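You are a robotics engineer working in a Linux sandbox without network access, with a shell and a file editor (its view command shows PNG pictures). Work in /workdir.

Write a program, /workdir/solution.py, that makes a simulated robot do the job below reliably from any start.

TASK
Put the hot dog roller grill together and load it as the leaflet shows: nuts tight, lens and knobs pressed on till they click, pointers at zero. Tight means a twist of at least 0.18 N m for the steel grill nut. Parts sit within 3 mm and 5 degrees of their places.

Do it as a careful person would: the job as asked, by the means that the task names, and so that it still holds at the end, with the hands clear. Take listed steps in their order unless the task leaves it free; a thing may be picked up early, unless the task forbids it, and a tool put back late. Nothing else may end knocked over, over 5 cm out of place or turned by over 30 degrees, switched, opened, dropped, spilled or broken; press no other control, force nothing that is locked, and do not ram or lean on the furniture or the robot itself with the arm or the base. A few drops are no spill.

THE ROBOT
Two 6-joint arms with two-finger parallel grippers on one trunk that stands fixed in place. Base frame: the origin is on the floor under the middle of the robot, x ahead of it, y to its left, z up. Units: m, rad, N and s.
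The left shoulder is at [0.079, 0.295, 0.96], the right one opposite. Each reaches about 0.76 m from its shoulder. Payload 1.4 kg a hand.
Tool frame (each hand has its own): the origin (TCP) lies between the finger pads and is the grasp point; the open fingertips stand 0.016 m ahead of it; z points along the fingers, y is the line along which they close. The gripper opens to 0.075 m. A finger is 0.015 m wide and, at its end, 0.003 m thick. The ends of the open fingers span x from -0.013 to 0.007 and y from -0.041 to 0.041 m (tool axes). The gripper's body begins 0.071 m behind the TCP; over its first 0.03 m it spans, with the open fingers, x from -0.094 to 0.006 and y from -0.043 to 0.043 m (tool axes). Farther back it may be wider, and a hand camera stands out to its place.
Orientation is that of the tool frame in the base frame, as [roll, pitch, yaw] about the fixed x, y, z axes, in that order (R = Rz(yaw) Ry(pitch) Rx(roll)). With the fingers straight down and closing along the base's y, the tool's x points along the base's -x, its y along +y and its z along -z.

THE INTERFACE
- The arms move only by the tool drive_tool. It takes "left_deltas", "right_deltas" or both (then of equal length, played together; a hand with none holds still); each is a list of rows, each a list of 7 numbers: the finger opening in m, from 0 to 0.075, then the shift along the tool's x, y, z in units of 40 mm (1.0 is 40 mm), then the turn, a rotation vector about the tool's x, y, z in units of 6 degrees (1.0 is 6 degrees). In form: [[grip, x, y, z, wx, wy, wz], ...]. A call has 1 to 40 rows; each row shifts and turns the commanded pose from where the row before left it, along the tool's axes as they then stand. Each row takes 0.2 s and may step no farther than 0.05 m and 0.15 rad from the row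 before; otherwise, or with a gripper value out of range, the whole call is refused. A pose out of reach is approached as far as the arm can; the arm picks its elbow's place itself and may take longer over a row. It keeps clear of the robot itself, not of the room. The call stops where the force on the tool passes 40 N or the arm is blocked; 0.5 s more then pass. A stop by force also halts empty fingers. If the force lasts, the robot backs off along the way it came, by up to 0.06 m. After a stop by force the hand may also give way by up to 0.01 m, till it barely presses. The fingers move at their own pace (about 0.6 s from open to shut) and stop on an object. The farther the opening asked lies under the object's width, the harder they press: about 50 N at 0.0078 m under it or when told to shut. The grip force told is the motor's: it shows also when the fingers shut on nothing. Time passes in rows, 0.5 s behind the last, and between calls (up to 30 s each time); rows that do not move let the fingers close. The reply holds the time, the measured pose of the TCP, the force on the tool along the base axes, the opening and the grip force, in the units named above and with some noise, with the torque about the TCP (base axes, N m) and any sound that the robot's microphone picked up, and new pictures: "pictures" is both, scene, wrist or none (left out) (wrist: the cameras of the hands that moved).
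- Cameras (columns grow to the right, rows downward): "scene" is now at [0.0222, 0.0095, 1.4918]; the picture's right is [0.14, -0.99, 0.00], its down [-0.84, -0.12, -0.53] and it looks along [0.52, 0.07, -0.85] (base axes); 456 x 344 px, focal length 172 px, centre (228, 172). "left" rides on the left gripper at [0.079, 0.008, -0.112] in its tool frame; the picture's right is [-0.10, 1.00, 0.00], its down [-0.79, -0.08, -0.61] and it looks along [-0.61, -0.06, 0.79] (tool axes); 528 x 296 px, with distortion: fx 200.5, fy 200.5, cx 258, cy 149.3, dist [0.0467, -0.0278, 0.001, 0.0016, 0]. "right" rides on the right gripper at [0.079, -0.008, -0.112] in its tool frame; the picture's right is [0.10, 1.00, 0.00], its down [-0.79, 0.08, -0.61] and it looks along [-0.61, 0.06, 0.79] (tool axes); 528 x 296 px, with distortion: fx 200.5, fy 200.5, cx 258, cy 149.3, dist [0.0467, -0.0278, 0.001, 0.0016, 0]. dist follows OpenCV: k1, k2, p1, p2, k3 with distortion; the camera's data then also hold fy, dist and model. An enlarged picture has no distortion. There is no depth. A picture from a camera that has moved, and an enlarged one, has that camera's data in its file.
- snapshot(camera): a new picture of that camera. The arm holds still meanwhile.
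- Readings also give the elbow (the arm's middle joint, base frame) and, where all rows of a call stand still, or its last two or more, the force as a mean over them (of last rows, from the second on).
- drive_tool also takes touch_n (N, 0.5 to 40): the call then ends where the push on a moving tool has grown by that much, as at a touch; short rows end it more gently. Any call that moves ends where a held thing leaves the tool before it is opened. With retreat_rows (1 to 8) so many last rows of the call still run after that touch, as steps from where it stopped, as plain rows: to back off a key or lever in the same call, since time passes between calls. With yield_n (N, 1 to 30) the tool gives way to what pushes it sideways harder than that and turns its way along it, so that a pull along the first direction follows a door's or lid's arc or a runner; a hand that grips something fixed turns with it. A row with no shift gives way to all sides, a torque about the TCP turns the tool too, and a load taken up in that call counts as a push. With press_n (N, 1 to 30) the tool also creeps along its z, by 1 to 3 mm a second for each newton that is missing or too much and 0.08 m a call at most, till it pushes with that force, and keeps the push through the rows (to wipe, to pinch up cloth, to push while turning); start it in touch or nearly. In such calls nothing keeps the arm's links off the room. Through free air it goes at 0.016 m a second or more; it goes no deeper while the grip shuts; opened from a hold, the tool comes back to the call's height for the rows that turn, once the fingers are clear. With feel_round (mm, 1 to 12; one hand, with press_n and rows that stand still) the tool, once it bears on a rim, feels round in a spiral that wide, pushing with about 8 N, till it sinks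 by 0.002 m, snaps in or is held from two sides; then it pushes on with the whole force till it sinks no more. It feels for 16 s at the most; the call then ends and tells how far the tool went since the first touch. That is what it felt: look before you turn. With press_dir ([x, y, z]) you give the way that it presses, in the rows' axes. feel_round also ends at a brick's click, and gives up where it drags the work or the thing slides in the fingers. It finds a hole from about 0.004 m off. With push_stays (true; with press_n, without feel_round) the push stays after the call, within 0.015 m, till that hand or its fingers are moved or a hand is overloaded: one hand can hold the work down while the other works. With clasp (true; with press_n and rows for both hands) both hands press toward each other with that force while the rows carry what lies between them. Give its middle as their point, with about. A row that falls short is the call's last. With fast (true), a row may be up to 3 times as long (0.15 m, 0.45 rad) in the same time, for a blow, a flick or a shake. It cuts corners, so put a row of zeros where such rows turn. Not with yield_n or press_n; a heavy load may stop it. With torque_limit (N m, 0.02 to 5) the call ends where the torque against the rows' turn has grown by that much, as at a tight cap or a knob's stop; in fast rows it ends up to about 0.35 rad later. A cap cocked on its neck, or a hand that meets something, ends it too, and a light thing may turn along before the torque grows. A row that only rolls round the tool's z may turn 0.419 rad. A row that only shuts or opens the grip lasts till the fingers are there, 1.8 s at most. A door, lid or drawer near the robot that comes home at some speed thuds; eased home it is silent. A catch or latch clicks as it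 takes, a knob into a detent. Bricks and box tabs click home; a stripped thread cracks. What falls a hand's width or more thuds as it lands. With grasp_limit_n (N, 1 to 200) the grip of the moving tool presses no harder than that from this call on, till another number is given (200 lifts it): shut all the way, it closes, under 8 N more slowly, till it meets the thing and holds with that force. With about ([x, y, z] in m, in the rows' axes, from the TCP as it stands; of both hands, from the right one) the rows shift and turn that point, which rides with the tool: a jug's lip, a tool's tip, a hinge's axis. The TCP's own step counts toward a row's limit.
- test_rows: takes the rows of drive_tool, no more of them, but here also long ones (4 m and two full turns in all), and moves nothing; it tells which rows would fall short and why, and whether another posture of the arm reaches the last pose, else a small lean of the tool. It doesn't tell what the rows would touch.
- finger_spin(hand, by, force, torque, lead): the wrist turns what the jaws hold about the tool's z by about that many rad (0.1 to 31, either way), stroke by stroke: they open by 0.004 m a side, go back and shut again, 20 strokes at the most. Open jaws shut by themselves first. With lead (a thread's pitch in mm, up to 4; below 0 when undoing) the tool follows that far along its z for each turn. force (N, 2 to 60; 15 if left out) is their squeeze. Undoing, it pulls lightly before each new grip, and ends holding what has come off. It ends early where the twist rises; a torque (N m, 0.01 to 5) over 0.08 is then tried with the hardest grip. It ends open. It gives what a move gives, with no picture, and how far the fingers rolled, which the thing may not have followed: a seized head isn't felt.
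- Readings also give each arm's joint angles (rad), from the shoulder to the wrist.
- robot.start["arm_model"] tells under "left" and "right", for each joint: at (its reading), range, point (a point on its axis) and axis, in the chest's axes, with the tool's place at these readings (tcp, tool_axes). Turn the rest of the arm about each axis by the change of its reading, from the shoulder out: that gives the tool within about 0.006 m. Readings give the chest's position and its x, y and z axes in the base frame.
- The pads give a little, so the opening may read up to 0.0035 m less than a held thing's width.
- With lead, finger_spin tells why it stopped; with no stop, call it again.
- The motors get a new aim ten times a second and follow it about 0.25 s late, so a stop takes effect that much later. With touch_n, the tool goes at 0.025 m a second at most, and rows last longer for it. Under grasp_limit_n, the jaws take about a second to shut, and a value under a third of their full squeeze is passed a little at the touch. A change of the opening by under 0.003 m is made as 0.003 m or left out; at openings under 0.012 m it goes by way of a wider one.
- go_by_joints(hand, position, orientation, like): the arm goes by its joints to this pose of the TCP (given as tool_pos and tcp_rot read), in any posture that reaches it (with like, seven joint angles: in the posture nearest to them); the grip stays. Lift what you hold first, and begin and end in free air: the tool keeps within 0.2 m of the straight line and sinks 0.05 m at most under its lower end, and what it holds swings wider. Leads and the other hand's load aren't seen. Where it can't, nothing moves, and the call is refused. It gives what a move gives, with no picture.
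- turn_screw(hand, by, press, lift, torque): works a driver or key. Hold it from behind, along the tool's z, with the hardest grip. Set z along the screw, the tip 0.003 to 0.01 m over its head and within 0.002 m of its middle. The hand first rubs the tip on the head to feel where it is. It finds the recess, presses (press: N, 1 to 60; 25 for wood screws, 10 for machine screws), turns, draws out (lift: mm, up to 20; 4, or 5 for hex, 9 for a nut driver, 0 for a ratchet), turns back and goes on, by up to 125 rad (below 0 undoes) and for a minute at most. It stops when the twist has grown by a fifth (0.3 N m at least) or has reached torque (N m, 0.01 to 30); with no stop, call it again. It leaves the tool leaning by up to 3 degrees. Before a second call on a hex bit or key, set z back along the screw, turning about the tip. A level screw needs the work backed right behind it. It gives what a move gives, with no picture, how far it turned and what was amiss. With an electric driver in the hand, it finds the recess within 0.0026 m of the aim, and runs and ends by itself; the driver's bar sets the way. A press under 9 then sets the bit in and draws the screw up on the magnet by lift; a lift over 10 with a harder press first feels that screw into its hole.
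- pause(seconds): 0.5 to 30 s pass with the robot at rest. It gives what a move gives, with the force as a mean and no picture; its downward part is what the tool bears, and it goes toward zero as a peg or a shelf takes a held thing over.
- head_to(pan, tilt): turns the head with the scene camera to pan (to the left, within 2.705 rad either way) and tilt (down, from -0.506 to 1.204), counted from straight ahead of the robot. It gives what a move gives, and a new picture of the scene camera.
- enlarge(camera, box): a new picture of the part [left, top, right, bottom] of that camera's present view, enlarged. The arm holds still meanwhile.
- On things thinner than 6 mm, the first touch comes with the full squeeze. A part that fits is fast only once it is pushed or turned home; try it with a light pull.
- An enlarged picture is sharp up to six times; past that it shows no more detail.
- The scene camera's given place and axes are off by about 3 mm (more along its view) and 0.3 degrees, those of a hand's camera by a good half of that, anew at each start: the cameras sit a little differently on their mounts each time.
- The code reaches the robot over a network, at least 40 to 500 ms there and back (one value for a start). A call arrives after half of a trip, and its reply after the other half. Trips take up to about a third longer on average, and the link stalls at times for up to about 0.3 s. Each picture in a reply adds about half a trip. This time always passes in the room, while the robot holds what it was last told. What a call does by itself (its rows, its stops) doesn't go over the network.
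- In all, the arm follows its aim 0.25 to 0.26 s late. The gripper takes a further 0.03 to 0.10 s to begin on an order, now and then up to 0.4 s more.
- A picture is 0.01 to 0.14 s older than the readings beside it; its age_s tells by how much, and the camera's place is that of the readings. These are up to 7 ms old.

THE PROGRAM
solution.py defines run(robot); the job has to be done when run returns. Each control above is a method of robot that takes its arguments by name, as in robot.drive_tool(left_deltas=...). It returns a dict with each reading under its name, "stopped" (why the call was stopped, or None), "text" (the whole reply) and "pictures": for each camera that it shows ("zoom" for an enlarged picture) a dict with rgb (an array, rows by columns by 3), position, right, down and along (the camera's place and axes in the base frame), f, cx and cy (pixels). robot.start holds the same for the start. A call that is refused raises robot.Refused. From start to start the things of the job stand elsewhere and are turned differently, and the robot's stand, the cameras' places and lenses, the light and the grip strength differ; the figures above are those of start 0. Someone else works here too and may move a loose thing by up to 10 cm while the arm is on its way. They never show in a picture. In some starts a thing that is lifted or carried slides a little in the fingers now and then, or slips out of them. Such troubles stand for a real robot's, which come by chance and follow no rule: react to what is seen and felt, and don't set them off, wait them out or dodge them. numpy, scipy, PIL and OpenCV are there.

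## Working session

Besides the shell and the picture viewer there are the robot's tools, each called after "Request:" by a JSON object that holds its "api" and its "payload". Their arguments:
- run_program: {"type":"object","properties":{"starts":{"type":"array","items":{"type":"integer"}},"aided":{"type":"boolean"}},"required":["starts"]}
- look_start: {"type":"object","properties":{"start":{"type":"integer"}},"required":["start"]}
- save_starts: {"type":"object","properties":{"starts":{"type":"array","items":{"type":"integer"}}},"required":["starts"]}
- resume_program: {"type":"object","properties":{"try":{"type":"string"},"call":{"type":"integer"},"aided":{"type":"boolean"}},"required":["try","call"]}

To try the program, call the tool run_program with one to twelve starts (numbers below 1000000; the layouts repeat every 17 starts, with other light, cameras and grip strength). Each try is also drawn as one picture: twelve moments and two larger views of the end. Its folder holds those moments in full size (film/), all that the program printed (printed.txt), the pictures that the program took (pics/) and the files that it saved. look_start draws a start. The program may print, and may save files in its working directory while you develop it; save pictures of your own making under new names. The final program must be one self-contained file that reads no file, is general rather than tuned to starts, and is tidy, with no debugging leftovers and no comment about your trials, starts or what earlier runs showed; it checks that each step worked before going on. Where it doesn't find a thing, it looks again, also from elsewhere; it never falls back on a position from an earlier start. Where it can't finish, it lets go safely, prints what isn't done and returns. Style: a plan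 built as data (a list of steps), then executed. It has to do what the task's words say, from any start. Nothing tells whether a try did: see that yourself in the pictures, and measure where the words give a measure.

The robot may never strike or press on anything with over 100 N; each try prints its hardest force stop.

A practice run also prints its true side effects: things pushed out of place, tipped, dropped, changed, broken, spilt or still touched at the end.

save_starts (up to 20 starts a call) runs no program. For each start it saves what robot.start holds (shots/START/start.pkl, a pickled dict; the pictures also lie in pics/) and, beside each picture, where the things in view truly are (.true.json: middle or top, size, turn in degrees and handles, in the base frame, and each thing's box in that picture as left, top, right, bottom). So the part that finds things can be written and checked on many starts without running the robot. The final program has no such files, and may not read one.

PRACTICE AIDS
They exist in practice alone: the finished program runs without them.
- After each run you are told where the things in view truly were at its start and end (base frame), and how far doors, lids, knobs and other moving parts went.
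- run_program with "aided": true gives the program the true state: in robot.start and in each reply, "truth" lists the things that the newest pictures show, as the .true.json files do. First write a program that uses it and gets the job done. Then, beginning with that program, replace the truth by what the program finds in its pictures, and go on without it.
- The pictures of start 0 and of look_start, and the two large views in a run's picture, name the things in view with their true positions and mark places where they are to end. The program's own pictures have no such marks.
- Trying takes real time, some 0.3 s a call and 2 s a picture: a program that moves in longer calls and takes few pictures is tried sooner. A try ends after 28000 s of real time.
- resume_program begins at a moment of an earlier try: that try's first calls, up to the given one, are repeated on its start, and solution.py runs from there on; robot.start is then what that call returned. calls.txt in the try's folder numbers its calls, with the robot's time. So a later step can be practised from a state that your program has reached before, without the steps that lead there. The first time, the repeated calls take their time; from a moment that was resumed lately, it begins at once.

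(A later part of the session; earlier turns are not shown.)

```bash
cd /workdir && cat src/a_geom.py src/b_shape.py src/c_kit.py
```

```text
"""Assemble the hot dog roller grill and load it.

The head camera finds the grill and its parts by fitting edge models to enlarged pictures. The hand
cameras correct the arms' own readings against the same models, and guide each grasp and each fit.
The job is the list of steps that make_plan returns; run works through it.
"""
import itertools
from contextlib import contextmanager
from dataclasses import dataclass, field

import cv2
import numpy as np
from scipy.spatial import ConvexHull
from scipy.spatial.transform import Rotation

MM = 0.001
DEG = np.pi / 180
EX, EY, EZ = np.eye(3)
SIGNS = (1, -1)


# ---------------------------------------------------------------- poses (4 x 4 matrices, or stacks of them)

def skew(v):
    return np.array([[0, -v[2], v[1]], [v[2], 0, -v[0]], [-v[1], v[0], 0]], float)


def pose(R=np.eye(3), p=(0, 0, 0)):
    R, p = np.asarray(R, float), np.asarray(p, float)
    T = np.zeros(np.broadcast_shapes(R.shape[:-2], p.shape[:-1]) + (4, 4))
    T[..., :3, :3], T[..., :3, 3], T[..., 3, 3] = R, p, 1
    return T


def turn(axis, angle):
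    K, a = skew(axis), np.asarray(angle, float)[..., None, None]
    return pose(np.eye(3) + np.sin(a) * K + (1 - np.cos(a)) * (K @ K))


def at(x=0.0, y=0.0, z=0.0):
    return pose(p=np.stack(np.broadcast_arrays(x, y, z), axis=-1))


def inv(T):
    R = np.swapaxes(T[..., :3, :3], -1, -2)
    return pose(R, -(R @ T[..., :3, 3:])[..., 0])


def apply(T, points):
    origin = T[:3, 3] if T.ndim == 2 else T[..., None, :3, 3]
    return np.asarray(points, float) @ np.swapaxes(T[..., :3, :3], -1, -2) + origin


def shifted(T, d):
    return pose(T[..., :3, :3], T[..., :3, 3] + d)


def nudged(T, d):
    """T shifted by d[:3] and turned by d[3:] about its own origin, along the outer axes."""
    d = np.array(d, float)
    return pose(Rotation.from_rotvec(d[..., 3:]).as_matrix() @ T[..., :3, :3], T[..., :3, 3] + d[..., :3])


def offset(A, B):
    """The nudge that takes pose A to pose B."""
    R = B[..., :3, :3] @ np.swapaxes(A[..., :3, :3], -1, -2)
    return np.concatenate([B[..., :3, 3] - A[..., :3, 3], Rotation.from_matrix(R).as_rotvec()], axis=-1)


def norm(v):
    return np.linalg.norm(v, axis=-1)


def unit(v):
    return np.asarray(v, float) / np.maximum(norm(v), 1e-12)[..., None]


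def across(axis):
    """Two unit vectors at right angles to an axis and to each other."""
    u = unit(np.cross(axis, EX if abs(axis[0]) < 0.9 * norm(axis) else EY))
    return u, np.cross(unit(axis), u)


def heading(T):
    return np.arctan2(T[..., 1, 0], T[..., 0, 0])


def level(T, z):
    """The upright pose at height z with the place and heading of T."""
    return at(T[..., 0, 3], T[..., 1, 3], z) @ turn(EZ, heading(T))


def wrapped(angle, period=2 * np.pi):
    return (angle + period / 2) % period - period / 2


def spread(shift_mm, turn_deg, axes=np.eye(4)):
    """Covariance of a pose from its standard deviations, which hold along the given axes."""
    A = np.kron(np.eye(2), axes[:3, :3]) * np.r_[np.ones(3) * shift_mm * MM, np.ones(3) * turn_deg * DEG]
    return A @ A.T


def grid(*ranges):
    """All combinations of the ranges' values, as one flat array per range."""
    return [a.ravel() for a in np.meshgrid(*[np.asarray(r, float) for r in ranges], indexing="ij")]


# ---------------------------------------------------------------- shapes

class Shape:
    """A rigid thing: convex solids, and the edges that pictures show of it. Built in mm."""

    PITCH = 0.7

    def __init__(self):
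        self.solids, self.corners, self.rods, self.balls = [], [], [], []
        self.points, self.steps = np.zeros((0, 3)), np.zeros((0, 3))

    def solid(self, corners):
        corners = np.asarray(corners, float) * MM
        planes = ConvexHull(corners).equations
        self.solids.append(planes[np.unique(planes.round(5), axis=0, return_index=True)[1]])
        self.corners.append(corners)
        return self

    def _edge(self, points, steps):
        self.points = np.r_[self.points, points * MM]
        self.steps = np.r_[self.steps, np.broadcast_to(steps, points.shape) * MM]
        return self

    def line(self, *path):
        for a, b in zip(np.array(path[:-1], float), np.array(path[1:], float)):
            n = int(norm(b - a) / self.PITCH) + 1
            self._edge(a + np.outer(np.arange(n) + 0.5, b - a) / n, (b - a) / n)
        return self

    def ring(self, centre, radius, axis=EZ):
        u, v = across(axis)
        n = int(2 * np.pi * radius / self.PITCH * 2) + 1
        t = np.arange(n)[:, None] * 2 * np.pi / n
        return self._edge(np.array(centre) + radius * (np.cos(t) * u + np.sin(t) * v),
                          (np.cos(t) * v - np.sin(t) * u) * 2 * np.pi * radius / n)

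    def prism(self, outline, along, edges=True):
        a = np.asarray(outline, float)
        b = a + along
        if edges:
            self.line(*a, a[0]).line(*b, b[0])
            for p, q in zip(a, b):
                self.line(p, q)
        return self.solid(np.r_[a, b])

    def box(self, x, y, z, edges=True):
        outline = [(x[i], y[j], z[0]) for i, j in ((0, 0), (1, 0), (1, 1), (0, 1))]
        return self.prism(outline, (0, 0, z[1] - z[0]), edges)

    def outline(self, a, b, radius):
        """The two outlines of a cylinder, which depend on the point of view."""
        self.rods.append((np.array(a, float) * MM, np.array(b, float) * MM, radius * MM))
        return self

    def drum(self, a, b, radius, end_radius=None):
        u, v = across(np.subtract(b, a))
        t = np.linspace(0, 2 * np.pi, 16 if radius > 6 else 8, endpoint=False)[:, None]
        circle = np.cos(t) * u + np.sin(t) * v
        return self.solid(np.r_[radius * circle + a, (end_radius or radius) * circle + b])

    def rod(self, a, b, radius):
        return self.outline(a, b, radius).drum(a, b, radius)

    def ball(self, centre, radius, side):
        """The outline of the half of a ball that lies toward side."""
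        self.balls.append((np.array(centre, float) * MM, radius * MM, np.array(side, float)))
        return self

    def add(self, other, T):
        for planes, corners in zip(other.solids, other.corners):
            normals = planes[:, :3] @ T[:3, :3].T
            self.solids.append(np.c_[normals, planes[:, 3] - normals @ T[:3, 3]])
            self.corners.append(apply(T, corners))
        self.rods += [(apply(T, a), apply(T, b), radius) for a, b, radius in other.rods]
        self.balls += [(apply(T, centre), radius, T[:3, :3] @ side) for centre, radius, side in other.balls]
        return self._edge(apply(T, other.points) / MM, other.steps @ T[:3, :3].T / MM)

    def edges(self, eye):
        """Points on all edges and outlines as seen from eye, and the steps between them."""
        points, steps = [self.points], [self.steps]
        for a, b, radius in self.rods:
            axis = unit(b - a)
            out = eye - a - (eye - a) @ axis * axis
            k = radius / max(norm(out), radius)
            n = int(norm(b - a) / MM / self.PITCH) + 1
            for sign in (1, -1):
                rim = radius * (k * unit(out) + sign * np.sqrt(1 - k * k) * np.cross(axis, unit(out)))
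                points.append(a + rim + np.outer(np.arange(n) + 0.5, b - a) / n)
                steps.append(np.tile((b - a) / n, (n, 1)))
        for centre, radius, side in self.balls:
            k = min(radius / norm(eye - centre), 1.0)
            u, v = across(eye - centre)
            t = np.linspace(0, 2 * np.pi, 96, endpoint=False)[:, None]
            r = radius * np.sqrt(1 - k * k)
            rim = radius * k * unit(eye - centre) + r * (np.cos(t) * u + np.sin(t) * v)
            points.append(centre + rim)
            steps.append((np.cos(t) * v - np.sin(t) * u) * r * 2 * np.pi / 96 * (rim @ side > 0)[:, None])
        return np.concatenate(points), np.concatenate(steps)

    def surface(self):
        """Points spread over the edges and corners."""
        return np.concatenate([self.edges(EZ)[0][::14], *[corners[::2] for corners in self.corners]])

    def hides(self, eye, points, margin):
        """Which points the solids, grown by margin, hide from the eye."""
        hidden = np.zeros(len(points), bool)
        rays = points - eye
        for planes in self.solids:
            room = margin - planes[:, :3] @ eye - planes[:, 3]
            rate = rays @ planes[:, :3].T
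            t = room / np.where(np.abs(rate) < 1e-12, 1e-12, rate)
            enter = np.where(rate < 0, t, 0).max(axis=1, initial=0)
            leave = np.where(rate >= 0, t, 1).min(axis=1, initial=1)
            hidden |= enter < leave
        return hidden

    def gap(self, points, most):
        """A lower bound for each point's distance from the solids, up to most; below 0 inside."""
        def near(points, corners):
            return np.all((points > corners.min(axis=0) - most) & (points < corners.max(axis=0) + most), axis=1)

        gaps = np.full(len(points), float(most))
        rows = np.flatnonzero(near(points, np.concatenate(self.corners)))
        for planes, corners in zip(self.solids, self.corners) if len(rows) else ():
            close = rows[near(points[rows], corners)]
            gaps[close] = np.minimum(gaps[close], (points[close] @ planes[:, :3].T + planes[:, 3]).max(axis=1))
        return gaps


# ---------------------------------------------------------------- the kit (mm; x away from the user, y to the left)

BED_X, DECK_Z, WALL_Z, AXLE_Z = 26.5, 45, 85, 76
SLOT_XS = BED_X + 30 * np.arange(-2, 3)
STUD_Y, STUD_Z, PIN_X = 112, 111, 55
SHAFT_X, SHAFT_Y, SHAFT_Z, LAMP_Z = -87.5, 55, 57, 54
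BRACKET_X, BRACKET_Z = -59.5, 75
COVER_HEIGHT = 12


def grill_shape():
    s = Shape()
    r = 4
    x, y, heights = 107.5 - r, 132 - r, (6 + r, DECK_Z - r)
    s.solid([(i * (x + a * r), j * (y + b * r), z + k * c * r)
             for i in SIGNS for j in SIGNS for z, k in zip(heights, (-1, 1))
             for a, b, c in ((1, 0, 0), (0, 1, 0), (0, 0, 1), (.7, .7, 0), (.7, 0, .7), (0, .7, .7))])
    for i, z in itertools.product(SIGNS, heights):
        s.outline((i * x, -y, z), (i * x, y, z), r).outline((-x, i * y, z), (x, i * y, z), r)
    for i, j in itertools.product(SIGNS, SIGNS):
        s.outline((i * x, j * y, heights[0]), (i * x, j * y, heights[1]), r)
    lamp = (SHAFT_X, 0, DECK_Z), (SHAFT_X, 0, LAMP_Z)
    s.rod(*lamp, 5).ring(lamp[0], 5).ring(lamp[1], 5)
    for j in SIGNS:
        a, b = BED_X + j * 67, BED_X + j * 71
        s.box((a, b), (-85, 85), (DECK_Z, 50), False)
        s.line((a, -85, 50), (b, -85, 50), (b, 85, 50), (a, 85, 50), (a, -85, 50))
        a, b = BED_X - 76, BED_X + 76
        s.box((a, b), (j * 104.1, j * 132), (DECK_Z, WALL_Z - 0.3))
        s.box((a, b), (j * 90, j * 104.1), (DECK_Z, 72), False)
        s.line((a, j * 90, 72), (a, j * 90, DECK_Z), (b, j * 90, DECK_Z), (b, j * 90, 72))
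        for k in range(-3, 3):
            p, q = max(BED_X + 30 * k + 4.6, a), min(BED_X + 30 * k + 25.4, b)
            tooth = [(p, 72), (p, 80), (p + 3, WALL_Z), (q - 3, WALL_Z), (q, 80), (q, 72)]
            face = [(u, j * 90, w) for u, w in tooth]
            s.prism(face, (0, j * 14, 0), False).line(*face, *[(q + 9.2, j * 90, 72)] * (k < 2))
            for u, w in tooth[2:4]:
                s.line((u, j * 90, w), (u, j * 104, w))
        for u, top in ((BED_X, STUD_Z), (BED_X - PIN_X, 95), (BED_X + PIN_X, 95)):
            s.rod((u, j * STUD_Y, WALL_Z), (u, j * STUD_Y, top - 1), 3).ring((u, j * STUD_Y, top), 2)
        foot, neck, top = ((SHAFT_X, j * SHAFT_Y, z) for z in (DECK_Z, SHAFT_Z - 1, SHAFT_Z))
        s.rod(foot, neck, 4).ring(neck, 4).ring(top, 3)
        s.box((BRACKET_X - 6.7, BRACKET_X + 6.7), (j * 80.2, j * 95.8), (DECK_Z, BRACKET_Z - 0.2))
        s.line(*[(BRACKET_X + u, j * v, BRACKET_Z - 0.2) for u, v in ((-2.7, 80), (-2.7, 91), (2.7, 91), (2.7, 80))])
    return s


def pan_shape():
    s = Shape().box((-85, 85), (-64, 64), (0, 2), False)
    for j in SIGNS:
        s.box((-84, 84), (j * 63.5, j * 65), (1, 16), False).box((j * 84.5, j * 86), (-63, 63), (1, 16), False)
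        for inward, z in ((0, 0.7), (0, 16), (1.5, 2.2)):
            s.line((-81, j * (65 - inward), z), (81, j * (65 - inward), z))
            s.line((j * (86 - inward), -60, z), (j * (86 - inward), 60, z))
    return s


def roller_shape():
    s = Shape().rod((-87.3, 0, 0), (87.3, 0, 0), 10.9)
    for j in SIGNS:
        s.rod((j * 88.3, 0, 0), (j * 102, 0, 0), 3.95)
        for x, radius in ((87.3, 10.9), (88.3, 9.9), (102, 3.95), (103, 2.95)):
            s.ring((j * x, 0, 0), radius, EX)
    return s


def cover_shape():
    s = Shape().box((-76, 76), (-20, 20), (0, COVER_HEIGHT))
    for x in (-PIN_X, 0, PIN_X):
        s.ring((x, 0, COVER_HEIGHT), 3.5)
    return s


def nut_shape():
    s = Shape().outline((0, 0, 6.2), (0, 0, 16.8), 14.6).drum((0, 0, 6.2), (0, 0, 18), 14.3, 14)
    s.rod((0, 0, 0), (0, 0, 6.2), 8.3)
    for z, radius in ((0, 8.3), (6.2, 14.6), (18, 14), (18, 3.25)):
        s.ring((0, 0, z), radius)
    return s


def lens_shape():
    s = Shape().rod((0, 0, 0), (0, 0, 9), 10.8).ring((0, 0, 0), 10.8).ball((0, 0, 9), 10.8, EZ)
    return s.drum((0, 0, 9), (0, 0, 15), 10.3, 8.5).drum((0, 0, 15), (0, 0, 19), 8.5, 3)


def knob_shape():
    s = Shape().rod((0, 0, 0.7), (0, 0, 10.5), 14.6).rod((0, 0, 10.5), (0, 0, 19.7), 14.15)
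    s.drum((0, 0, 19.7), (0, 0, 21.7), 14.15, 12.2)
    for z, radius in ((0.7, 14.6), (19.7, 14.15), (21.7, 12.2)):
        s.ring((0, 0, z), radius)
    return s.line(*[(x, y, 22.1) for x, y in ((2, 1.4), (12.1, 1.4), (12.1, -1.4), (2, -1.4), (2, 1.4))])


def guard_shape():
    return Shape().box((-90, 90), (-2, 2), (0, 66)).box((-90, 90), (-2.9, 2.9), (66, 76))


def wiener_shape():
    s = Shape().rod((-65, 0, 0), (65, 0, 0), 9.9)
    for j in SIGNS:
        s.ball((j * 65, 0, 0), 9.9, j * EX).drum((j * 65, 0, 0), (j * 73, 0, 0), 9.5, 5)
    return s


def leaflet_shape():
    """The leaflet on its plinth, and the wall behind it."""
    s = Shape().line((0, -210, 76), (0, 210, 76), (153, 210, 335), (153, -210, 335), (0, -210, 76))
    s.prism([(0, -210, 76), (153, -210, 335), (190, -210, 335), (190, -210, 76)], (0, 420, 0), False)
    return s.box((0, 190), (-189, 189), (0, 76), False).box((190, 240), (-900, 900), (0, 600), False)


def neighbours_shape():
    """The room left to whatever stands beside the work, in the leaflet's frame."""
    return Shape().box((-370, 190), (520, 900), (0, 110), False).box((-370, 190), (-900, -510), (0, 170), False)


def rack_shape():
    """The piece of the rack under one roller, in the roller's frame."""
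    s = Shape().box((-89, 89), (-25, 25), (-20, -14), False)
    for j in SIGNS:
        s.box((j * 89, j * 104), (-25, 25), (-20, 1), False)
    return s


def tray_shape():
    """The piece of the tray under one wiener, in the wiener's frame."""
    return Shape().box((-85, 85), (-25, 25), (-16, -10), False)


def holder_shape():
    return Shape().box((-56, 56), (-19, 19), (-4, 18), False)


# ---------------------------------------------------------------- the hand (mm, in the tool frame)

TIP_Z = 16
FINGER_CUTS = [(TIP_Z, -6.5, 3.0), (5, -15, 4.6), (-5, -23, 6.2), (-20, -37, 11), (-40, -58, 19), (-56, -94, 23),
               (-72, -94, 25)]  # height, back edge, thickness


def hand_shape(opening):
    s, half = Shape(), opening / MM / 2
    for j, piece in itertools.product(SIGNS, zip(FINGER_CUTS, FINGER_CUTS[1:])):
        s.solid([(x, j * (half + y), z) for z, back, thick in piece for x in (back, 7) for y in (0, thick)])
    return s.box((-94, 7), (-43, 43), (-88, -68), False).drum((-43.7, 0, -88), (-43.7, 0, -200), 30)


def finger_outlines(opening):
    """The outlines of the fingers as the hand's camera sees them."""
    s, half = Shape(), opening / MM / 2
    outer = [(7, 17.3, -35), (7, 10.85, -20), (7, 5.9, -5), (7, 4.5, 5), (7, 2.5, TIP_Z)]
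    inner = [(7, 0, TIP_Z), (-4.6, 0, TIP_Z), (-11.8, 0, 8), (-18.4, 0, 0), (-24.6, 0, -10), (-35.1, 0, -25)]
    for j in SIGNS:
        s.line(*[(x, j * (half + y), z) for x, y, z in outer + inner])
    return s


def finger_points(opening):
    """Points all over the lower part of the fingers."""
    heights, backs, thicks = np.array(FINGER_CUTS[::-1], float).T
    z, u, v, j = grid((16, 13, 10, 7, 3, -1, -6, -12, -19, -27, -36), np.linspace(0, 1, 5), (0, 1), SIGNS)
    x = 7 + u * (np.interp(z, heights, backs) - 7)
    return np.c_[x, j * (opening / MM / 2 + v * np.interp(z, heights, thicks)), z] * MM


def body_points(opening):
    """Points on the rest of the hand: the roots of the fingers, the body, the camera and the wrist."""
    root = opening / MM / 2 + 22
    parts = [grid(np.linspace(-70, 7, 6), np.linspace(-root, root, 5), [-48]),
             grid(np.linspace(-94, 7, 7), np.linspace(-1, 1, 7) * max(45, root), (-66, -100)),
             grid((20, 40, 60), (-15, 15), [-105]), grid((70, 94), (-22, 0, 22), (-99, -128)),
             grid((-78, -44, -10), (-34, 0, 34), (-130, -165, -200))]
    return np.concatenate([np.c_[tuple(p)] for p in parts]) * MM
```

```bash
cd /workdir && cat src/d_vision.py src/e_kinematics.py src/f_kinds.py
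```

```text
# ---------------------------------------------------------------- fitting shapes to pictures

def camera_pose(picture):
    axes = np.array([picture["right"], picture["down"], picture["along"]], float).T
    return pose(Rotation.from_matrix(axes).as_matrix(), picture["position"])


class View:
    """One picture without distortion, and the pose of its camera in the frame of the work."""

    def __init__(self, picture, camera=None):
        self.camera = camera_pose(picture) if camera is None else camera
        self.f = picture["f"]
        self.centre = np.array([picture["cx"], picture["cy"]]) - 0.5
        self.rgb = np.ascontiguousarray(picture["rgb"][..., :3])
        if picture.get("dist") is not None:
            K = np.array([[self.f, 0, self.centre[0]], [0, self.f, self.centre[1]], [0, 0, 1]])
            size = self.rgb.shape[1::-1]
            maps = cv2.initUndistortRectifyMap(K, np.array(picture["dist"], float), None, K, size, cv2.CV_32FC1)
            self.rgb = cv2.remap(self.rgb, *maps, cv2.INTER_LINEAR, borderMode=cv2.BORDER_REPLICATE)
        self.size = np.array(self.rgb.shape[1::-1])
        mix = np.array([[0.33, 0.5, 0.17], [0.6, -0.6, 0], [0.35, 0.35, -0.7]], np.float32)
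        tone = 255 * (self.rgb.astype(np.float32) / 255) ** 0.8
        self.image = cv2.GaussianBlur(tone @ mix.T, (0, 0), 0.8)
        self.maps = {}

    def project(self, points):
        c = apply(inv(self.camera), points)
        return c[..., :2] / np.maximum(c[..., 2:], 1e-3) * self.f + self.centre

    def rays(self, pixels):
        d = (np.asarray(pixels, float) - self.centre) / self.f
        return np.concatenate([d, np.ones_like(d[..., :1])], axis=-1) @ self.camera[:3, :3].T

    def at_height(self, pixels, z):
        d = self.rays(pixels)
        return self.camera[:3, 3] + d * ((z - self.camera[2, 3]) / d[..., 2:])

    def holds(self, pixels, margin=3):
        return np.all((pixels >= margin) & (pixels <= self.size - 1 - margin), axis=-1)

    def sample(self, image, pixels):
        flat = pixels.reshape(len(pixels), -1, 2).astype(np.float32)
        out = cv2.remap(image, flat[..., 0], flat[..., 1], cv2.INTER_LINEAR, borderMode=cv2.BORDER_REPLICATE)
        return out.reshape(pixels.shape[:-1] + image.shape[2:])

    def edge_maps(self, reach):
        """For each of 12 directions, how clear an edge across it lies near each pixel (0 to 1)."""
        if None not in self.maps:
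            gx, gy = (cv2.Sobel(self.image, cv2.CV_32F, i, 1 - i) / 8 for i in (1, 0))
            xx, xy, yy = (cv2.GaussianBlur((a * b).sum(axis=2), (0, 0), 1.0)
                          for a, b in ((gx, gx), (gx, gy), (gy, gy)))
            strength = np.sqrt(np.hypot(xx - yy, 2 * xy))
            angle = 0.5 * np.arctan2(2 * xy, xx - yy)
            crest = strength / (cv2.dilate(strength, np.ones((5, 5), np.uint8)) + 0.3)
            clear = crest ** 2 * strength ** 2 / (strength ** 2 + 6.0)
            self.maps[None] = [clear * np.cos(angle - k * np.pi / 12) ** 16 for k in range(12)]
        if reach not in self.maps:
            disc = cv2.getStructuringElement(cv2.MORPH_ELLIPSE, (2 * reach + 1,) * 2)
            self.maps[reach] = np.array([cv2.GaussianBlur(cv2.dilate(m, disc), (0, 0), 0.5 + 0.6 * reach)
                                         for m in self.maps[None]])
        return self.maps[reach]

    def normals(self, points, steps):
        pixels = self.project(points)
        along = self.project(points + steps) - pixels
        return pixels, unit(along[..., ::-1] * (1, -1)), norm(along)

    def visible(self, shape, T, screens=(), spacing=5.0):
        """Evenly spaced edge points of the shape at T that this picture shows, in the shape's frame."""
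        eye = apply(inv(T), self.camera[:3, 3])
        points, steps = shape.edges(eye)
        pixels, _, length = self.normals(apply(T, points), steps @ T[:3, :3].T)
        ahead = apply(inv(self.camera) @ T, points)[:, 2] > 0.02
        run = np.cumsum(length * (self.holds(pixels) & ahead)) // spacing
        keep = np.flatnonzero(np.diff(run, prepend=0) > 0)
        keep = keep[~shape.hides(eye, points[keep], -0.15 * MM)]
        for other, place, margin in screens:
            keep = keep[~other.hides(apply(inv(place), self.camera[:3, 3]), apply(inv(place) @ T, points[keep]), margin)]
        return points[keep], steps[keep], keep

    def nearest_edges(self, pixels, normals, reach):
        """Along each normal: how far off the likeliest edge lies, and how clear it is (0 to 1)."""
        n = int(np.ceil(reach)) + 2
        s = np.arange(-n, n + 1.0)
        tangents = normals[:, ::-1] * (1, -1)
        grid = (pixels[:, None, None] + s[:, None, None] * normals[:, None, None]
                + np.array([-1.5, 0, 1.5])[:, None] * tangents[:, None, None])
        patch = self.sample(self.image, grid)
        profile = patch.mean(axis=2)
        slope = norm(profile[:, 2:] - profile[:, :-2]) / 2
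        askew = norm(patch[:, 2:-2, 2] - patch[:, 2:-2, 0]) / 3
        before, here, after = slope[:, :-2], slope[:, 1:-1], slope[:, 2:]
        clear = here ** 2 / (here ** 2 + 6.0) * (here >= before) * (here > after) * (askew < 0.6 * here)
        place = s[2:-2] + 0.5 * (after - before) / np.maximum(2 * here - before - after, 1e-6) * (clear > 0)
        best = np.argmax(clear * here ** 0.3 * np.exp(-2 * (place / reach) ** 2), axis=1)
        rows = np.arange(len(pixels))
        return place[rows, best], clear[rows, best] * self.holds(pixels)


class Fit:
    """A pose found in pictures, its covariance, and the share of its edges that the pictures bear out."""

    def __init__(self, T, covariance, share, count):
        self.T, self.covariance, self.share, self.count = T, covariance, share, count


def rate_poses(shape, poses, views, screens=(), reach=2, spacing=8.0, like=None):
    """How well the edges of the shape meet the pictures' edges at each of many like poses."""
    total, count = np.zeros(len(poses)), 0
    for view in views:
        points, steps, _ = view.visible(shape, poses[len(poses) // 2] if like is None else like, screens, spacing)
        if not len(points):
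            continue
        maps = view.edge_maps(reach)
        for i in range(0, len(poses), 2000):
            turns = poses[i:i + 2000, :3, :3].transpose(0, 2, 1)
            pixels, normals, _ = view.normals(points @ turns + poses[i:i + 2000, None, :3, 3], steps @ turns)
            k = np.rint(np.arctan2(normals[..., 1], normals[..., 0]) * 12 / np.pi).astype(int) % 12
            u, v = np.clip(np.rint(pixels), 0, view.size - 1).astype(int).transpose(2, 0, 1)
            total[i:i + 2000] += np.where(view.holds(pixels), maps[k, v, u], 0.2).sum(axis=1)
        count += len(points)
    return total / max(count, 1)


def refine(shape, T, views, prior, covariance, screens=(), reaches=(8, 6, 4, 3, 2.5, 2, 2), spacing=5.0):
    """Pull the shape's edges onto the pictures' edges, from T on, held near the prior pose."""
    weight_of_prior = np.linalg.inv(covariance)
    for i, reach in enumerate(reaches):
        if i % 3 == 0:
            seen = [view.visible(shape, T, screens, spacing)[:2] for view in views]
        rows, errors, clears = [np.zeros((0, 6))], [np.zeros(0)], [np.zeros(0)]
        for view, (points, steps) in zip(views, seen):
            if len(points):
                world = apply(T, points)
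                pixels, normals, _ = view.normals(world, steps @ T[:3, :3].T)
                error, clear = view.nearest_edges(pixels, normals, reach)
                rows.append(pixel_rates(view, world, pixels, normals, T[:3, 3]))
                errors.append(error)
                clears.append(clear)
        J, error, clear = np.concatenate(rows), np.concatenate(errors), np.concatenate(clears)
        away, d = offset(prior, T), np.zeros(6)
        for _ in range(4):
            left = error - J @ d
            w = clear / (1 + (left / (0.35 * reach)) ** 2) ** 2 / (0.6 * reach) ** 2
            information = J.T @ (J * w[:, None]) + weight_of_prior
            d = np.linalg.solve(information, J.T @ (w * error) - weight_of_prior @ away)
        T = nudged(T, d)
    share = np.mean(clear * np.exp(-(left / 1.2) ** 2)) if len(error) else 0.0
    return Fit(T, np.linalg.inv(information), share, len(error))


def pixel_rates(view, points, pixels, normals, centre):
    """How each pixel moves along its normal as the points are nudged about centre."""
    R = view.camera[:3, :3]
    depth = (points - view.camera[:3, 3]) @ R[:, 2]
    pull = np.c_[normals * view.f, -((pixels - view.centre) * normals).sum(axis=1)] / depth[:, None] @ R.T
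    return np.c_[pull, np.cross(points - centre, pull)]


def locate(shape, prior, covariance, views, screens=(), enough=0.72, samples=2000):
    """Search the poses that the covariance allows around the prior, and refine the best of them."""
    first = refine(shape, prior, views, prior, covariance, screens)
    if first.share >= enough or not first.count:
        return first
    random = np.random.default_rng(0)
    values, vectors = np.linalg.eigh(covariance)
    root = vectors * np.sqrt(np.maximum(values, 0))
    kept = np.zeros((1, 6))
    for scale, reach in ((1.0, 6), (0.4, 3), (0.15, 2)):
        z = np.r_[kept, kept[random.integers(len(kept), size=samples)] + scale * random.normal(size=(samples, 6))]
        poses = nudged(prior, z @ root.T)
        score = rate_poses(shape, poses, views, screens, reach, 14.0, prior) - 0.003 * (z ** 2).sum(axis=1)
        best = np.argsort(-score)[:20]
        kept = z[best]
    fits = [refine(shape, T, views, prior, covariance, screens) for T in poses[best[:3]]]
    whiten = np.linalg.inv(root)
    return max([first, *fits], key=lambda fit: fit.share - 0.003 * norm(whiten @ offset(prior, fit.T)) ** 2)


def zoom_box(wide, points, most):
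    """The part of a wide view, of its own proportions, that shows the points; at most so many times enlarged."""
    points = points[apply(inv(wide.camera), points)[:, 2] > 0.02]
    pixels = np.clip(wide.project(points), 0, wide.size) if len(points) else np.array([(0, 0), wide.size])
    low, high = pixels.min(axis=0), pixels.max(axis=0)
    size = wide.size * np.clip(((high - low) / wide.size).max(), 1 / most, 0.9)
    corner = np.clip((low + high - size) / 2, 0, wide.size - size)
    return [int(c) for c in (*corner, *(corner + size))]


def padded(points, margin):
    return (np.reshape(points, (-1, 1, 3)) + margin * np.r_[np.eye(3), -np.eye(3)]).reshape(-1, 3)


def stitch(views, frame, x, y):
    """One picture, from straight above at 1 mm a pixel, of the ranges x and y of a frame, out of views with one eye."""
    eye = apply(inv(frame), views[0].camera[:3, 3])
    rows, columns = np.arange(x[1], x[0], -MM), np.arange(y[1], y[0], -MM)
    points = apply(frame, np.c_[tuple(grid(rows, columns, [0]))]).reshape(len(rows), -1, 3)
    total, weight = np.zeros(points.shape, np.float32), np.full(points.shape[:2] + (1,), 1e-6, np.float32)
    for view in views:
        pixels = view.project(points)
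        inside = np.minimum(pixels, view.size - 1 - pixels).min(axis=2, keepdims=True).clip(0, 60) ** 2
        total += inside * view.sample(view.rgb, pixels)
        weight += inside
    picture = dict(rgb=(total / weight).astype(np.uint8), f=eye[2] / MM,
                   cx=(y[1] - eye[1]) / MM + 0.5, cy=(x[1] - eye[0]) / MM + 0.5)
    return View(picture, frame @ pose(np.array([-EY, -EX, -EZ]).T, eye))


# ---------------------------------------------------------------- kinematics of the arms

SIDES = {"left": 1, "right": -1}
SHOULDER = np.array([0.06, 0.3, 0.96])
HUB, UPPER_ARM, FOREARM, WRIST, PALM, ASIDE, ELBOW_ZERO = 0.02, 0.264, 0.2523, 0.074, 0.1664, 0.0437, 0.2404
JOINT_MIN = np.array([-1.5, -1.535, 0.035, -1.535, 0.035, -2.059])
JOINT_MAX = np.array([1.9, 2.059, 3.054, 1.535, 3.106, 2.059])
JOINT_STIFFNESS = np.array([80, 80, 80, 10, 10, 10.0])
PARKED = np.array([-1.0, -0.3, 2.0, 1.4, 1.57, 0])
RAISED = np.array([-0.6, -0.5, 1.3, 0.6, 1.57, 0])
READY = np.array([0, 0.0, 1.75, 0.95, 1.57, 0])
CHEST = Shape().box((-90, 90), (-385, 385), (860, 895), False)
FINGERS_DOWN = turn(EY, np.pi)


def shoulder(side):
    return SHOULDER * (1, SIDES[side], 1)


def links(side, q):
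    """The poses of the elbow, the wrist and the tool."""
    s, q = SIDES[side], np.moveaxis(np.asarray(q, float), -1, 0)
    elbow = at(*shoulder(side)) @ turn(EZ, -s * q[0]) @ at(x=HUB) @ turn(EY, q[1]) @ at(z=UPPER_ARM)
    wrist = elbow @ turn(EY, q[2] - ELBOW_ZERO) @ at(z=FOREARM) @ turn(EY, q[3] + ELBOW_ZERO)
    tool = wrist @ at(z=WRIST) @ turn(EX, s * (np.pi / 2 - q[4])) @ turn(EZ, -s * q[5]) @ at(ASIDE, 0, PALM)
    return elbow, wrist, tool


def forward(side, q):
    return links(side, q)[2]


def inverse(side, T):
    """The joint angles for a pose of the tool, and how far (m) it lies inside the arm's range."""
    s, R = SIDES[side], T[..., :3, :3]
    w = T[..., :3, 3] - R @ (ASIDE, 0, PALM) - shoulder(side)
    swing = np.arctan2(w[..., 1], w[..., 0])
    local = turn(EZ, -swing) @ pose(R)
    pitch = np.arctan2(local[..., 0, 2], local[..., 2, 2]) % (2 * np.pi)
    lean = -np.arcsin(np.clip(local[..., 1, 2], -1, 1))
    roll = heading(turn(EX, -lean) @ turn(EY, -pitch) @ local)
    out, up = norm(w[..., :2]) - HUB - WRIST * np.sin(pitch), w[..., 2] - WRIST * np.cos(pitch)
    span = np.hypot(out, up)
    bend = np.arccos(np.clip((span ** 2 - UPPER_ARM ** 2 - FOREARM ** 2) / (2 * UPPER_ARM * FOREARM), -1, 1))
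    upper = np.arctan2(out, up) - np.arctan2(FOREARM * np.sin(bend), UPPER_ARM + FOREARM * np.cos(bend))
    q = np.stack([-s * swing, upper, bend + ELBOW_ZERO, pitch - upper - bend - ELBOW_ZERO, np.pi / 2 - s * lean,
                  -s * roll], axis=-1)
    to_limits = np.minimum(q - JOINT_MIN, JOINT_MAX - q).min(axis=-1)
    return q, np.minimum(UPPER_ARM + FOREARM - span, 0.1 * to_limits)


def jacobian(side, q):
    return offset(forward(side, q), forward(side, q + 1e-6 * np.eye(6))).T / 1e-6


def pinch(point, yaw, tilt, depth):
    """Poses of the tool with its fingers level on both sides of a point and their lowest corner depth below it.

    The fingers point down and, by tilt, toward yaw; the camera is on the other side. In mm and degrees.
    """
    tilt = np.asarray(tilt) * DEG
    reach = TIP_Z - (depth - 7 * np.abs(np.sin(tilt))) / np.cos(tilt)
    return (at(*[np.asarray(c) * MM for c in point]) @ turn(EZ, np.asarray(yaw) * DEG) @ FINGERS_DOWN
            @ turn(EY, -tilt) @ at(z=-reach * MM))


def arm_shape(side, q, opening=0.075):
    """The bulk of an arm, in the base frame."""
    elbow, wrist, tool = links(side, q)
    joints = np.array([shoulder(side) - 0.03 * EZ, shoulder(side), elbow[:3, 3], wrist[:3, 3],
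                       apply(tool, (-ASIDE, 0, -0.14))]) / MM
    s = Shape().add(hand_shape(opening).drum((0, 0, -115), (100, 0, -115), 30), tool)
    for a, b in zip(joints, joints[1:]):
        s.drum(a - 25 * unit(b - a), b + 25 * unit(b - a), 50)
    return s


# ---------------------------------------------------------------- the kinds of parts, and finding them

TABLE_Z = 0.74
GRILL, LEAFLET = grill_shape(), leaflet_shape()

# Ranges of brightness, green to red and blue to red, each as a multiple of the table's.
BLACK = (0.05, 0.62), (1.02, 1.5), (1.22, 2.6)
STEEL = (0.55, 2.0), (0.9, 1.5), (1.15, 2.3)
MEAT = (0.85, 2.0), (0.45, 0.82), (0.15, 0.8)
AMBER = (0.95, 2.0), (0.68, 1.1), (0.0, 0.7)


def pinches(xs, y, z, depth, tilts, yaws=(0,)):
    """Grasps at points along a part's x, with the fingers depth below z (mm, degrees)."""
    x, yaw, tilt = grid(xs, yaws, tilts)
    return pinch((x, y, z), yaw, tilt, depth)


def rolls(angles):
    return (turn(EZ, [[0], [np.pi]]) @ turn(EX, np.asarray(angles) * DEG)).reshape(-1, 4, 4)


def twists(yaws, leans):
    yaw, lean = grid(yaws, leans)
    return turn(EZ, yaw * DEG) @ turn(EX, lean * DEG)


def catches(length, width, outward, top=()):
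    """Points (x, y, z) where a fingertip can catch a rectangle, and the way (x, y) that it then moves them, if fixed."""
    sides = [(x * length, j * width, 6, 0, j) for x in np.arange(-0.8, 0.9, 0.2) for j in SIGNS]
    ends = [(j * length, y * width, 6, j, 0) for y in ((-0.6, 0, 0.6) if width > 30 else [0]) for j in SIGNS]
    tops = [(x * length, 0, z, 0, 0) for x in (-0.7, -0.35, 0, 0.35, 0.7) for z in top]
    return np.array(sides + ends + tops) * (MM, MM, MM, outward, outward)


@dataclass(eq=False)
class Kind:
    """A kind of part. Sizes are in mm, angles in degrees, forces in N."""
    name: str
    count: int
    shape: Shape
    colour: tuple
    face: tuple  # half the length and width of the face that shows from above, and its height
    period: float  # the turn about the upright after which it looks the same; 0 if it is round
    holds: np.ndarray  # poses of the tool on it
    twins: np.ndarray  # turns that leave it the same
    width: float  # between the fingers
    play: float  # room between each finger and the part as they come
    entry: float  # how high over its place it first meets the grill
    weight: float
    proud: float = 0  # how high over its place it rests until it is fastened
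    squeeze: float = 200
    stand: Shape = None  # what it is laid out on
    rest: float = 0  # height of its origin over the table, as it is laid out
    twists: np.ndarray = field(default_factory=lambda: np.eye(4)[None])  # turns that closing fingers may give it
    catches: np.ndarray = ()


TILTS = np.r_[-30:10:10, 10:46:5]
ALL_ROUND = turn(EZ, np.arange(0, 360, 10) * DEG)
PAN = Kind("drip pan", 1, pan_shape(), BLACK, face=(86, 65, 16), period=180,
           holds=np.r_[pinches(np.arange(-75, 76, 15), -64.25, 16, 9.5, TILTS, (0, 180)),
                       turn(EZ, 90 * DEG) @ pinches(np.arange(-54, 55, 18), -85.25, 16, 9.5, TILTS, (0, 180))],
           twins=rolls([0]), width=2, play=10, entry=40, weight=1.4, twists=twists((0, -12, 12), (0, 8, 16)),
           catches=catches(84, 63, 1))
ROLLER = Kind("roller", 5, roller_shape(), STEEL, face=(88, 11, 0), period=180,
              holds=pinches((-32, -24), 0, 0, 7, TILTS), twins=rolls(np.arange(-48, 49, 6)), width=22, play=7,
              entry=17, weight=1.3, stand=rack_shape(), rest=20)
COVER = Kind("axle cover", 2, cover_shape(), BLACK, face=(76, 20, 8), period=180,
             holds=pinches(np.arange(-68, 65, 8), 0, 12, 8.5, TILTS), twins=rolls([0]), width=40, play=16, entry=26,
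             weight=0.8, twists=twists(np.arange(-30, 31, 6), [0]), catches=catches(76, 20, -1, [COVER_HEIGHT]))
NUT = Kind("nut", 2, nut_shape(), STEEL, face=(14, 14, 15), period=0, holds=pinches([0], 0, 12, 6, TILTS),
           twins=ALL_ROUND, width=29.5, play=7, entry=14, weight=0.4, proud=6)
LENS = Kind("lens", 1, lens_shape(), AMBER, face=(10, 10, 9), period=0, holds=pinches([0], 0, 6, 2.5, TILTS),
            twins=ALL_ROUND, width=21, play=7, entry=9, weight=0.05, proud=1)
KNOB = Kind("knob", 2, knob_shape(), BLACK, face=(15, 15, 12), period=0,
            holds=pinches([0], 0, 12, 7, TILTS, np.arange(0, 360, 10)), twins=np.eye(4)[None], width=29.5, play=7,
            entry=12, weight=0.15, proud=1.5)
GUARD = Kind("splash guard", 1, guard_shape(), STEEL, face=(90, 4, 71), period=180,
             holds=pinches(np.arange(-70, 71, 10), 0, 76, 13, TILTS), twins=rolls([0]), width=6, play=12, entry=30,
             weight=1.0, stand=holder_shape(), rest=4)
WIENER = Kind("wiener", 4, wiener_shape(), MEAT, face=(73, 10, 0), period=180,
              holds=pinches((-40, -20, -10), 0, 0, 5, TILTS), twins=rolls(np.arange(-42, 43, 6)), width=20, play=6,
              entry=2, weight=0.45, squeeze=4, stand=tray_shape(), rest=16)
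KINDS = PAN, WIENER, COVER, ROLLER, NUT, KNOB, LENS, GUARD


def colour_mask(view, colour):
    rgb = cv2.blur(view.rgb, (3, 3)).astype(np.float32) + 1
    traits = np.dstack([rgb[..., 0], rgb[..., 1] / rgb[..., 0], rgb[..., 2] / rgb[..., 0]])
    wood = (rgb[..., 0] > 90) & (np.abs(traits[..., 1:] - (0.76, 0.48)) < 0.11).all(axis=2)
    low, high = np.array(colour).T * np.median(traits[wood], axis=0)
    return cv2.GaussianBlur(((traits > low) & (traits < high)).all(axis=2).astype(np.float32), (0, 0), 2)


def propose(kind, view, spots):
    """For each spot that it may rest on, the pose at which the kind's colour and edges fit best, and how well."""
    mask = colour_mask(view, kind.colour)
    length, width, height = kind.face
    face = np.c_[tuple(grid(np.linspace(-0.8, 0.8, 5) * (length - 3), np.array([-0.5, 0.5]) * width, [height]))] * MM

    def tint(poses, probes):
        u, v = np.clip(np.rint(view.project(apply(poses, probes))), 0, view.size - 1).astype(int).T
        return mask[v, u].mean(axis=0)

    poses = shifted(pose(p=spots), kind.rest * MM * EZ)
    poses = poses[tint(poses, face * (10 / length, 1, 1)) > 0.4]
    blocks = np.unique(poses[:, :2, 3] // 0.15, axis=0, return_inverse=True)[1].ravel()
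    turns = turn(EZ, np.arange(0, kind.period or 1, 3) * DEG)
    scores = np.zeros((len(turns), len(poses)))
    for score, T in zip(scores, turns):
        tints = tint(poses @ T, face)
        for block in np.unique(blocks[tints > 0.55]):
            chosen = (blocks == block) & (tints > 0.55)
            edges = rate_poses(kind.shape, poses[chosen] @ T, [view], reach=3, spacing=length / 6)
            score[chosen] = edges * np.sqrt(tints[chosen])
    return poses @ turns[scores.argmax(axis=0)], scores.max(axis=0)


def covered(kind, T, spots):
    """Which spots on the table lie under a thing of this kind at T, or close to it."""
    return (np.abs(apply(inv(T), spots)[:, :2]) < np.add(kind.face[:2], 14) * MM).all(axis=1)


def pointed(view, T):
    """The pose of a knob, turned to where its white pointer shows."""
    poses = T @ turn(EZ, np.arange(0, 360, 3) * DEG)
    pointer = np.c_[tuple(grid(np.arange(4, 12), (-1, 0, 1), [22]))] * MM
    return poses[view.sample(view.image[..., 0], view.project(apply(poses, pointer))).mean(axis=1).argmax()]


def search(kind, view, spots, screens, count):
    """The poses of up to count things of the kind that lie at some of the spots."""
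    poses, scores = propose(kind, view, spots)
    found = []
    for _ in range(count + 4):
        if np.any(scores > 0.2):
            T, score = poses[scores.argmax()], scores.max()
            scores[covered(kind, T, poses[:, :3, 3])] = 0
            T = pointed(view, T) if kind is KNOB else T
            fit = locate(kind.shape, T, resting(kind, T, 4, 2), [view], screens, samples=600)
            found.append((fit.share * score ** 0.5 * (fit.count > 15), fit.T))
    return [T for rating, T in sorted(found, key=lambda f: -f[0])[:count] if rating > 0.28]


def resting(kind, T, shift_mm, turn_deg):
    """Covariance of the pose of a thing that lies on the table or in its stand."""
    turned = turn_deg if kind.period else 2 * turn_deg if kind is KNOB else 0.01
    return spread((shift_mm, shift_mm, 0.4), (2.5 if kind is GUARD else 0.3, 0.3, turned), T)
```

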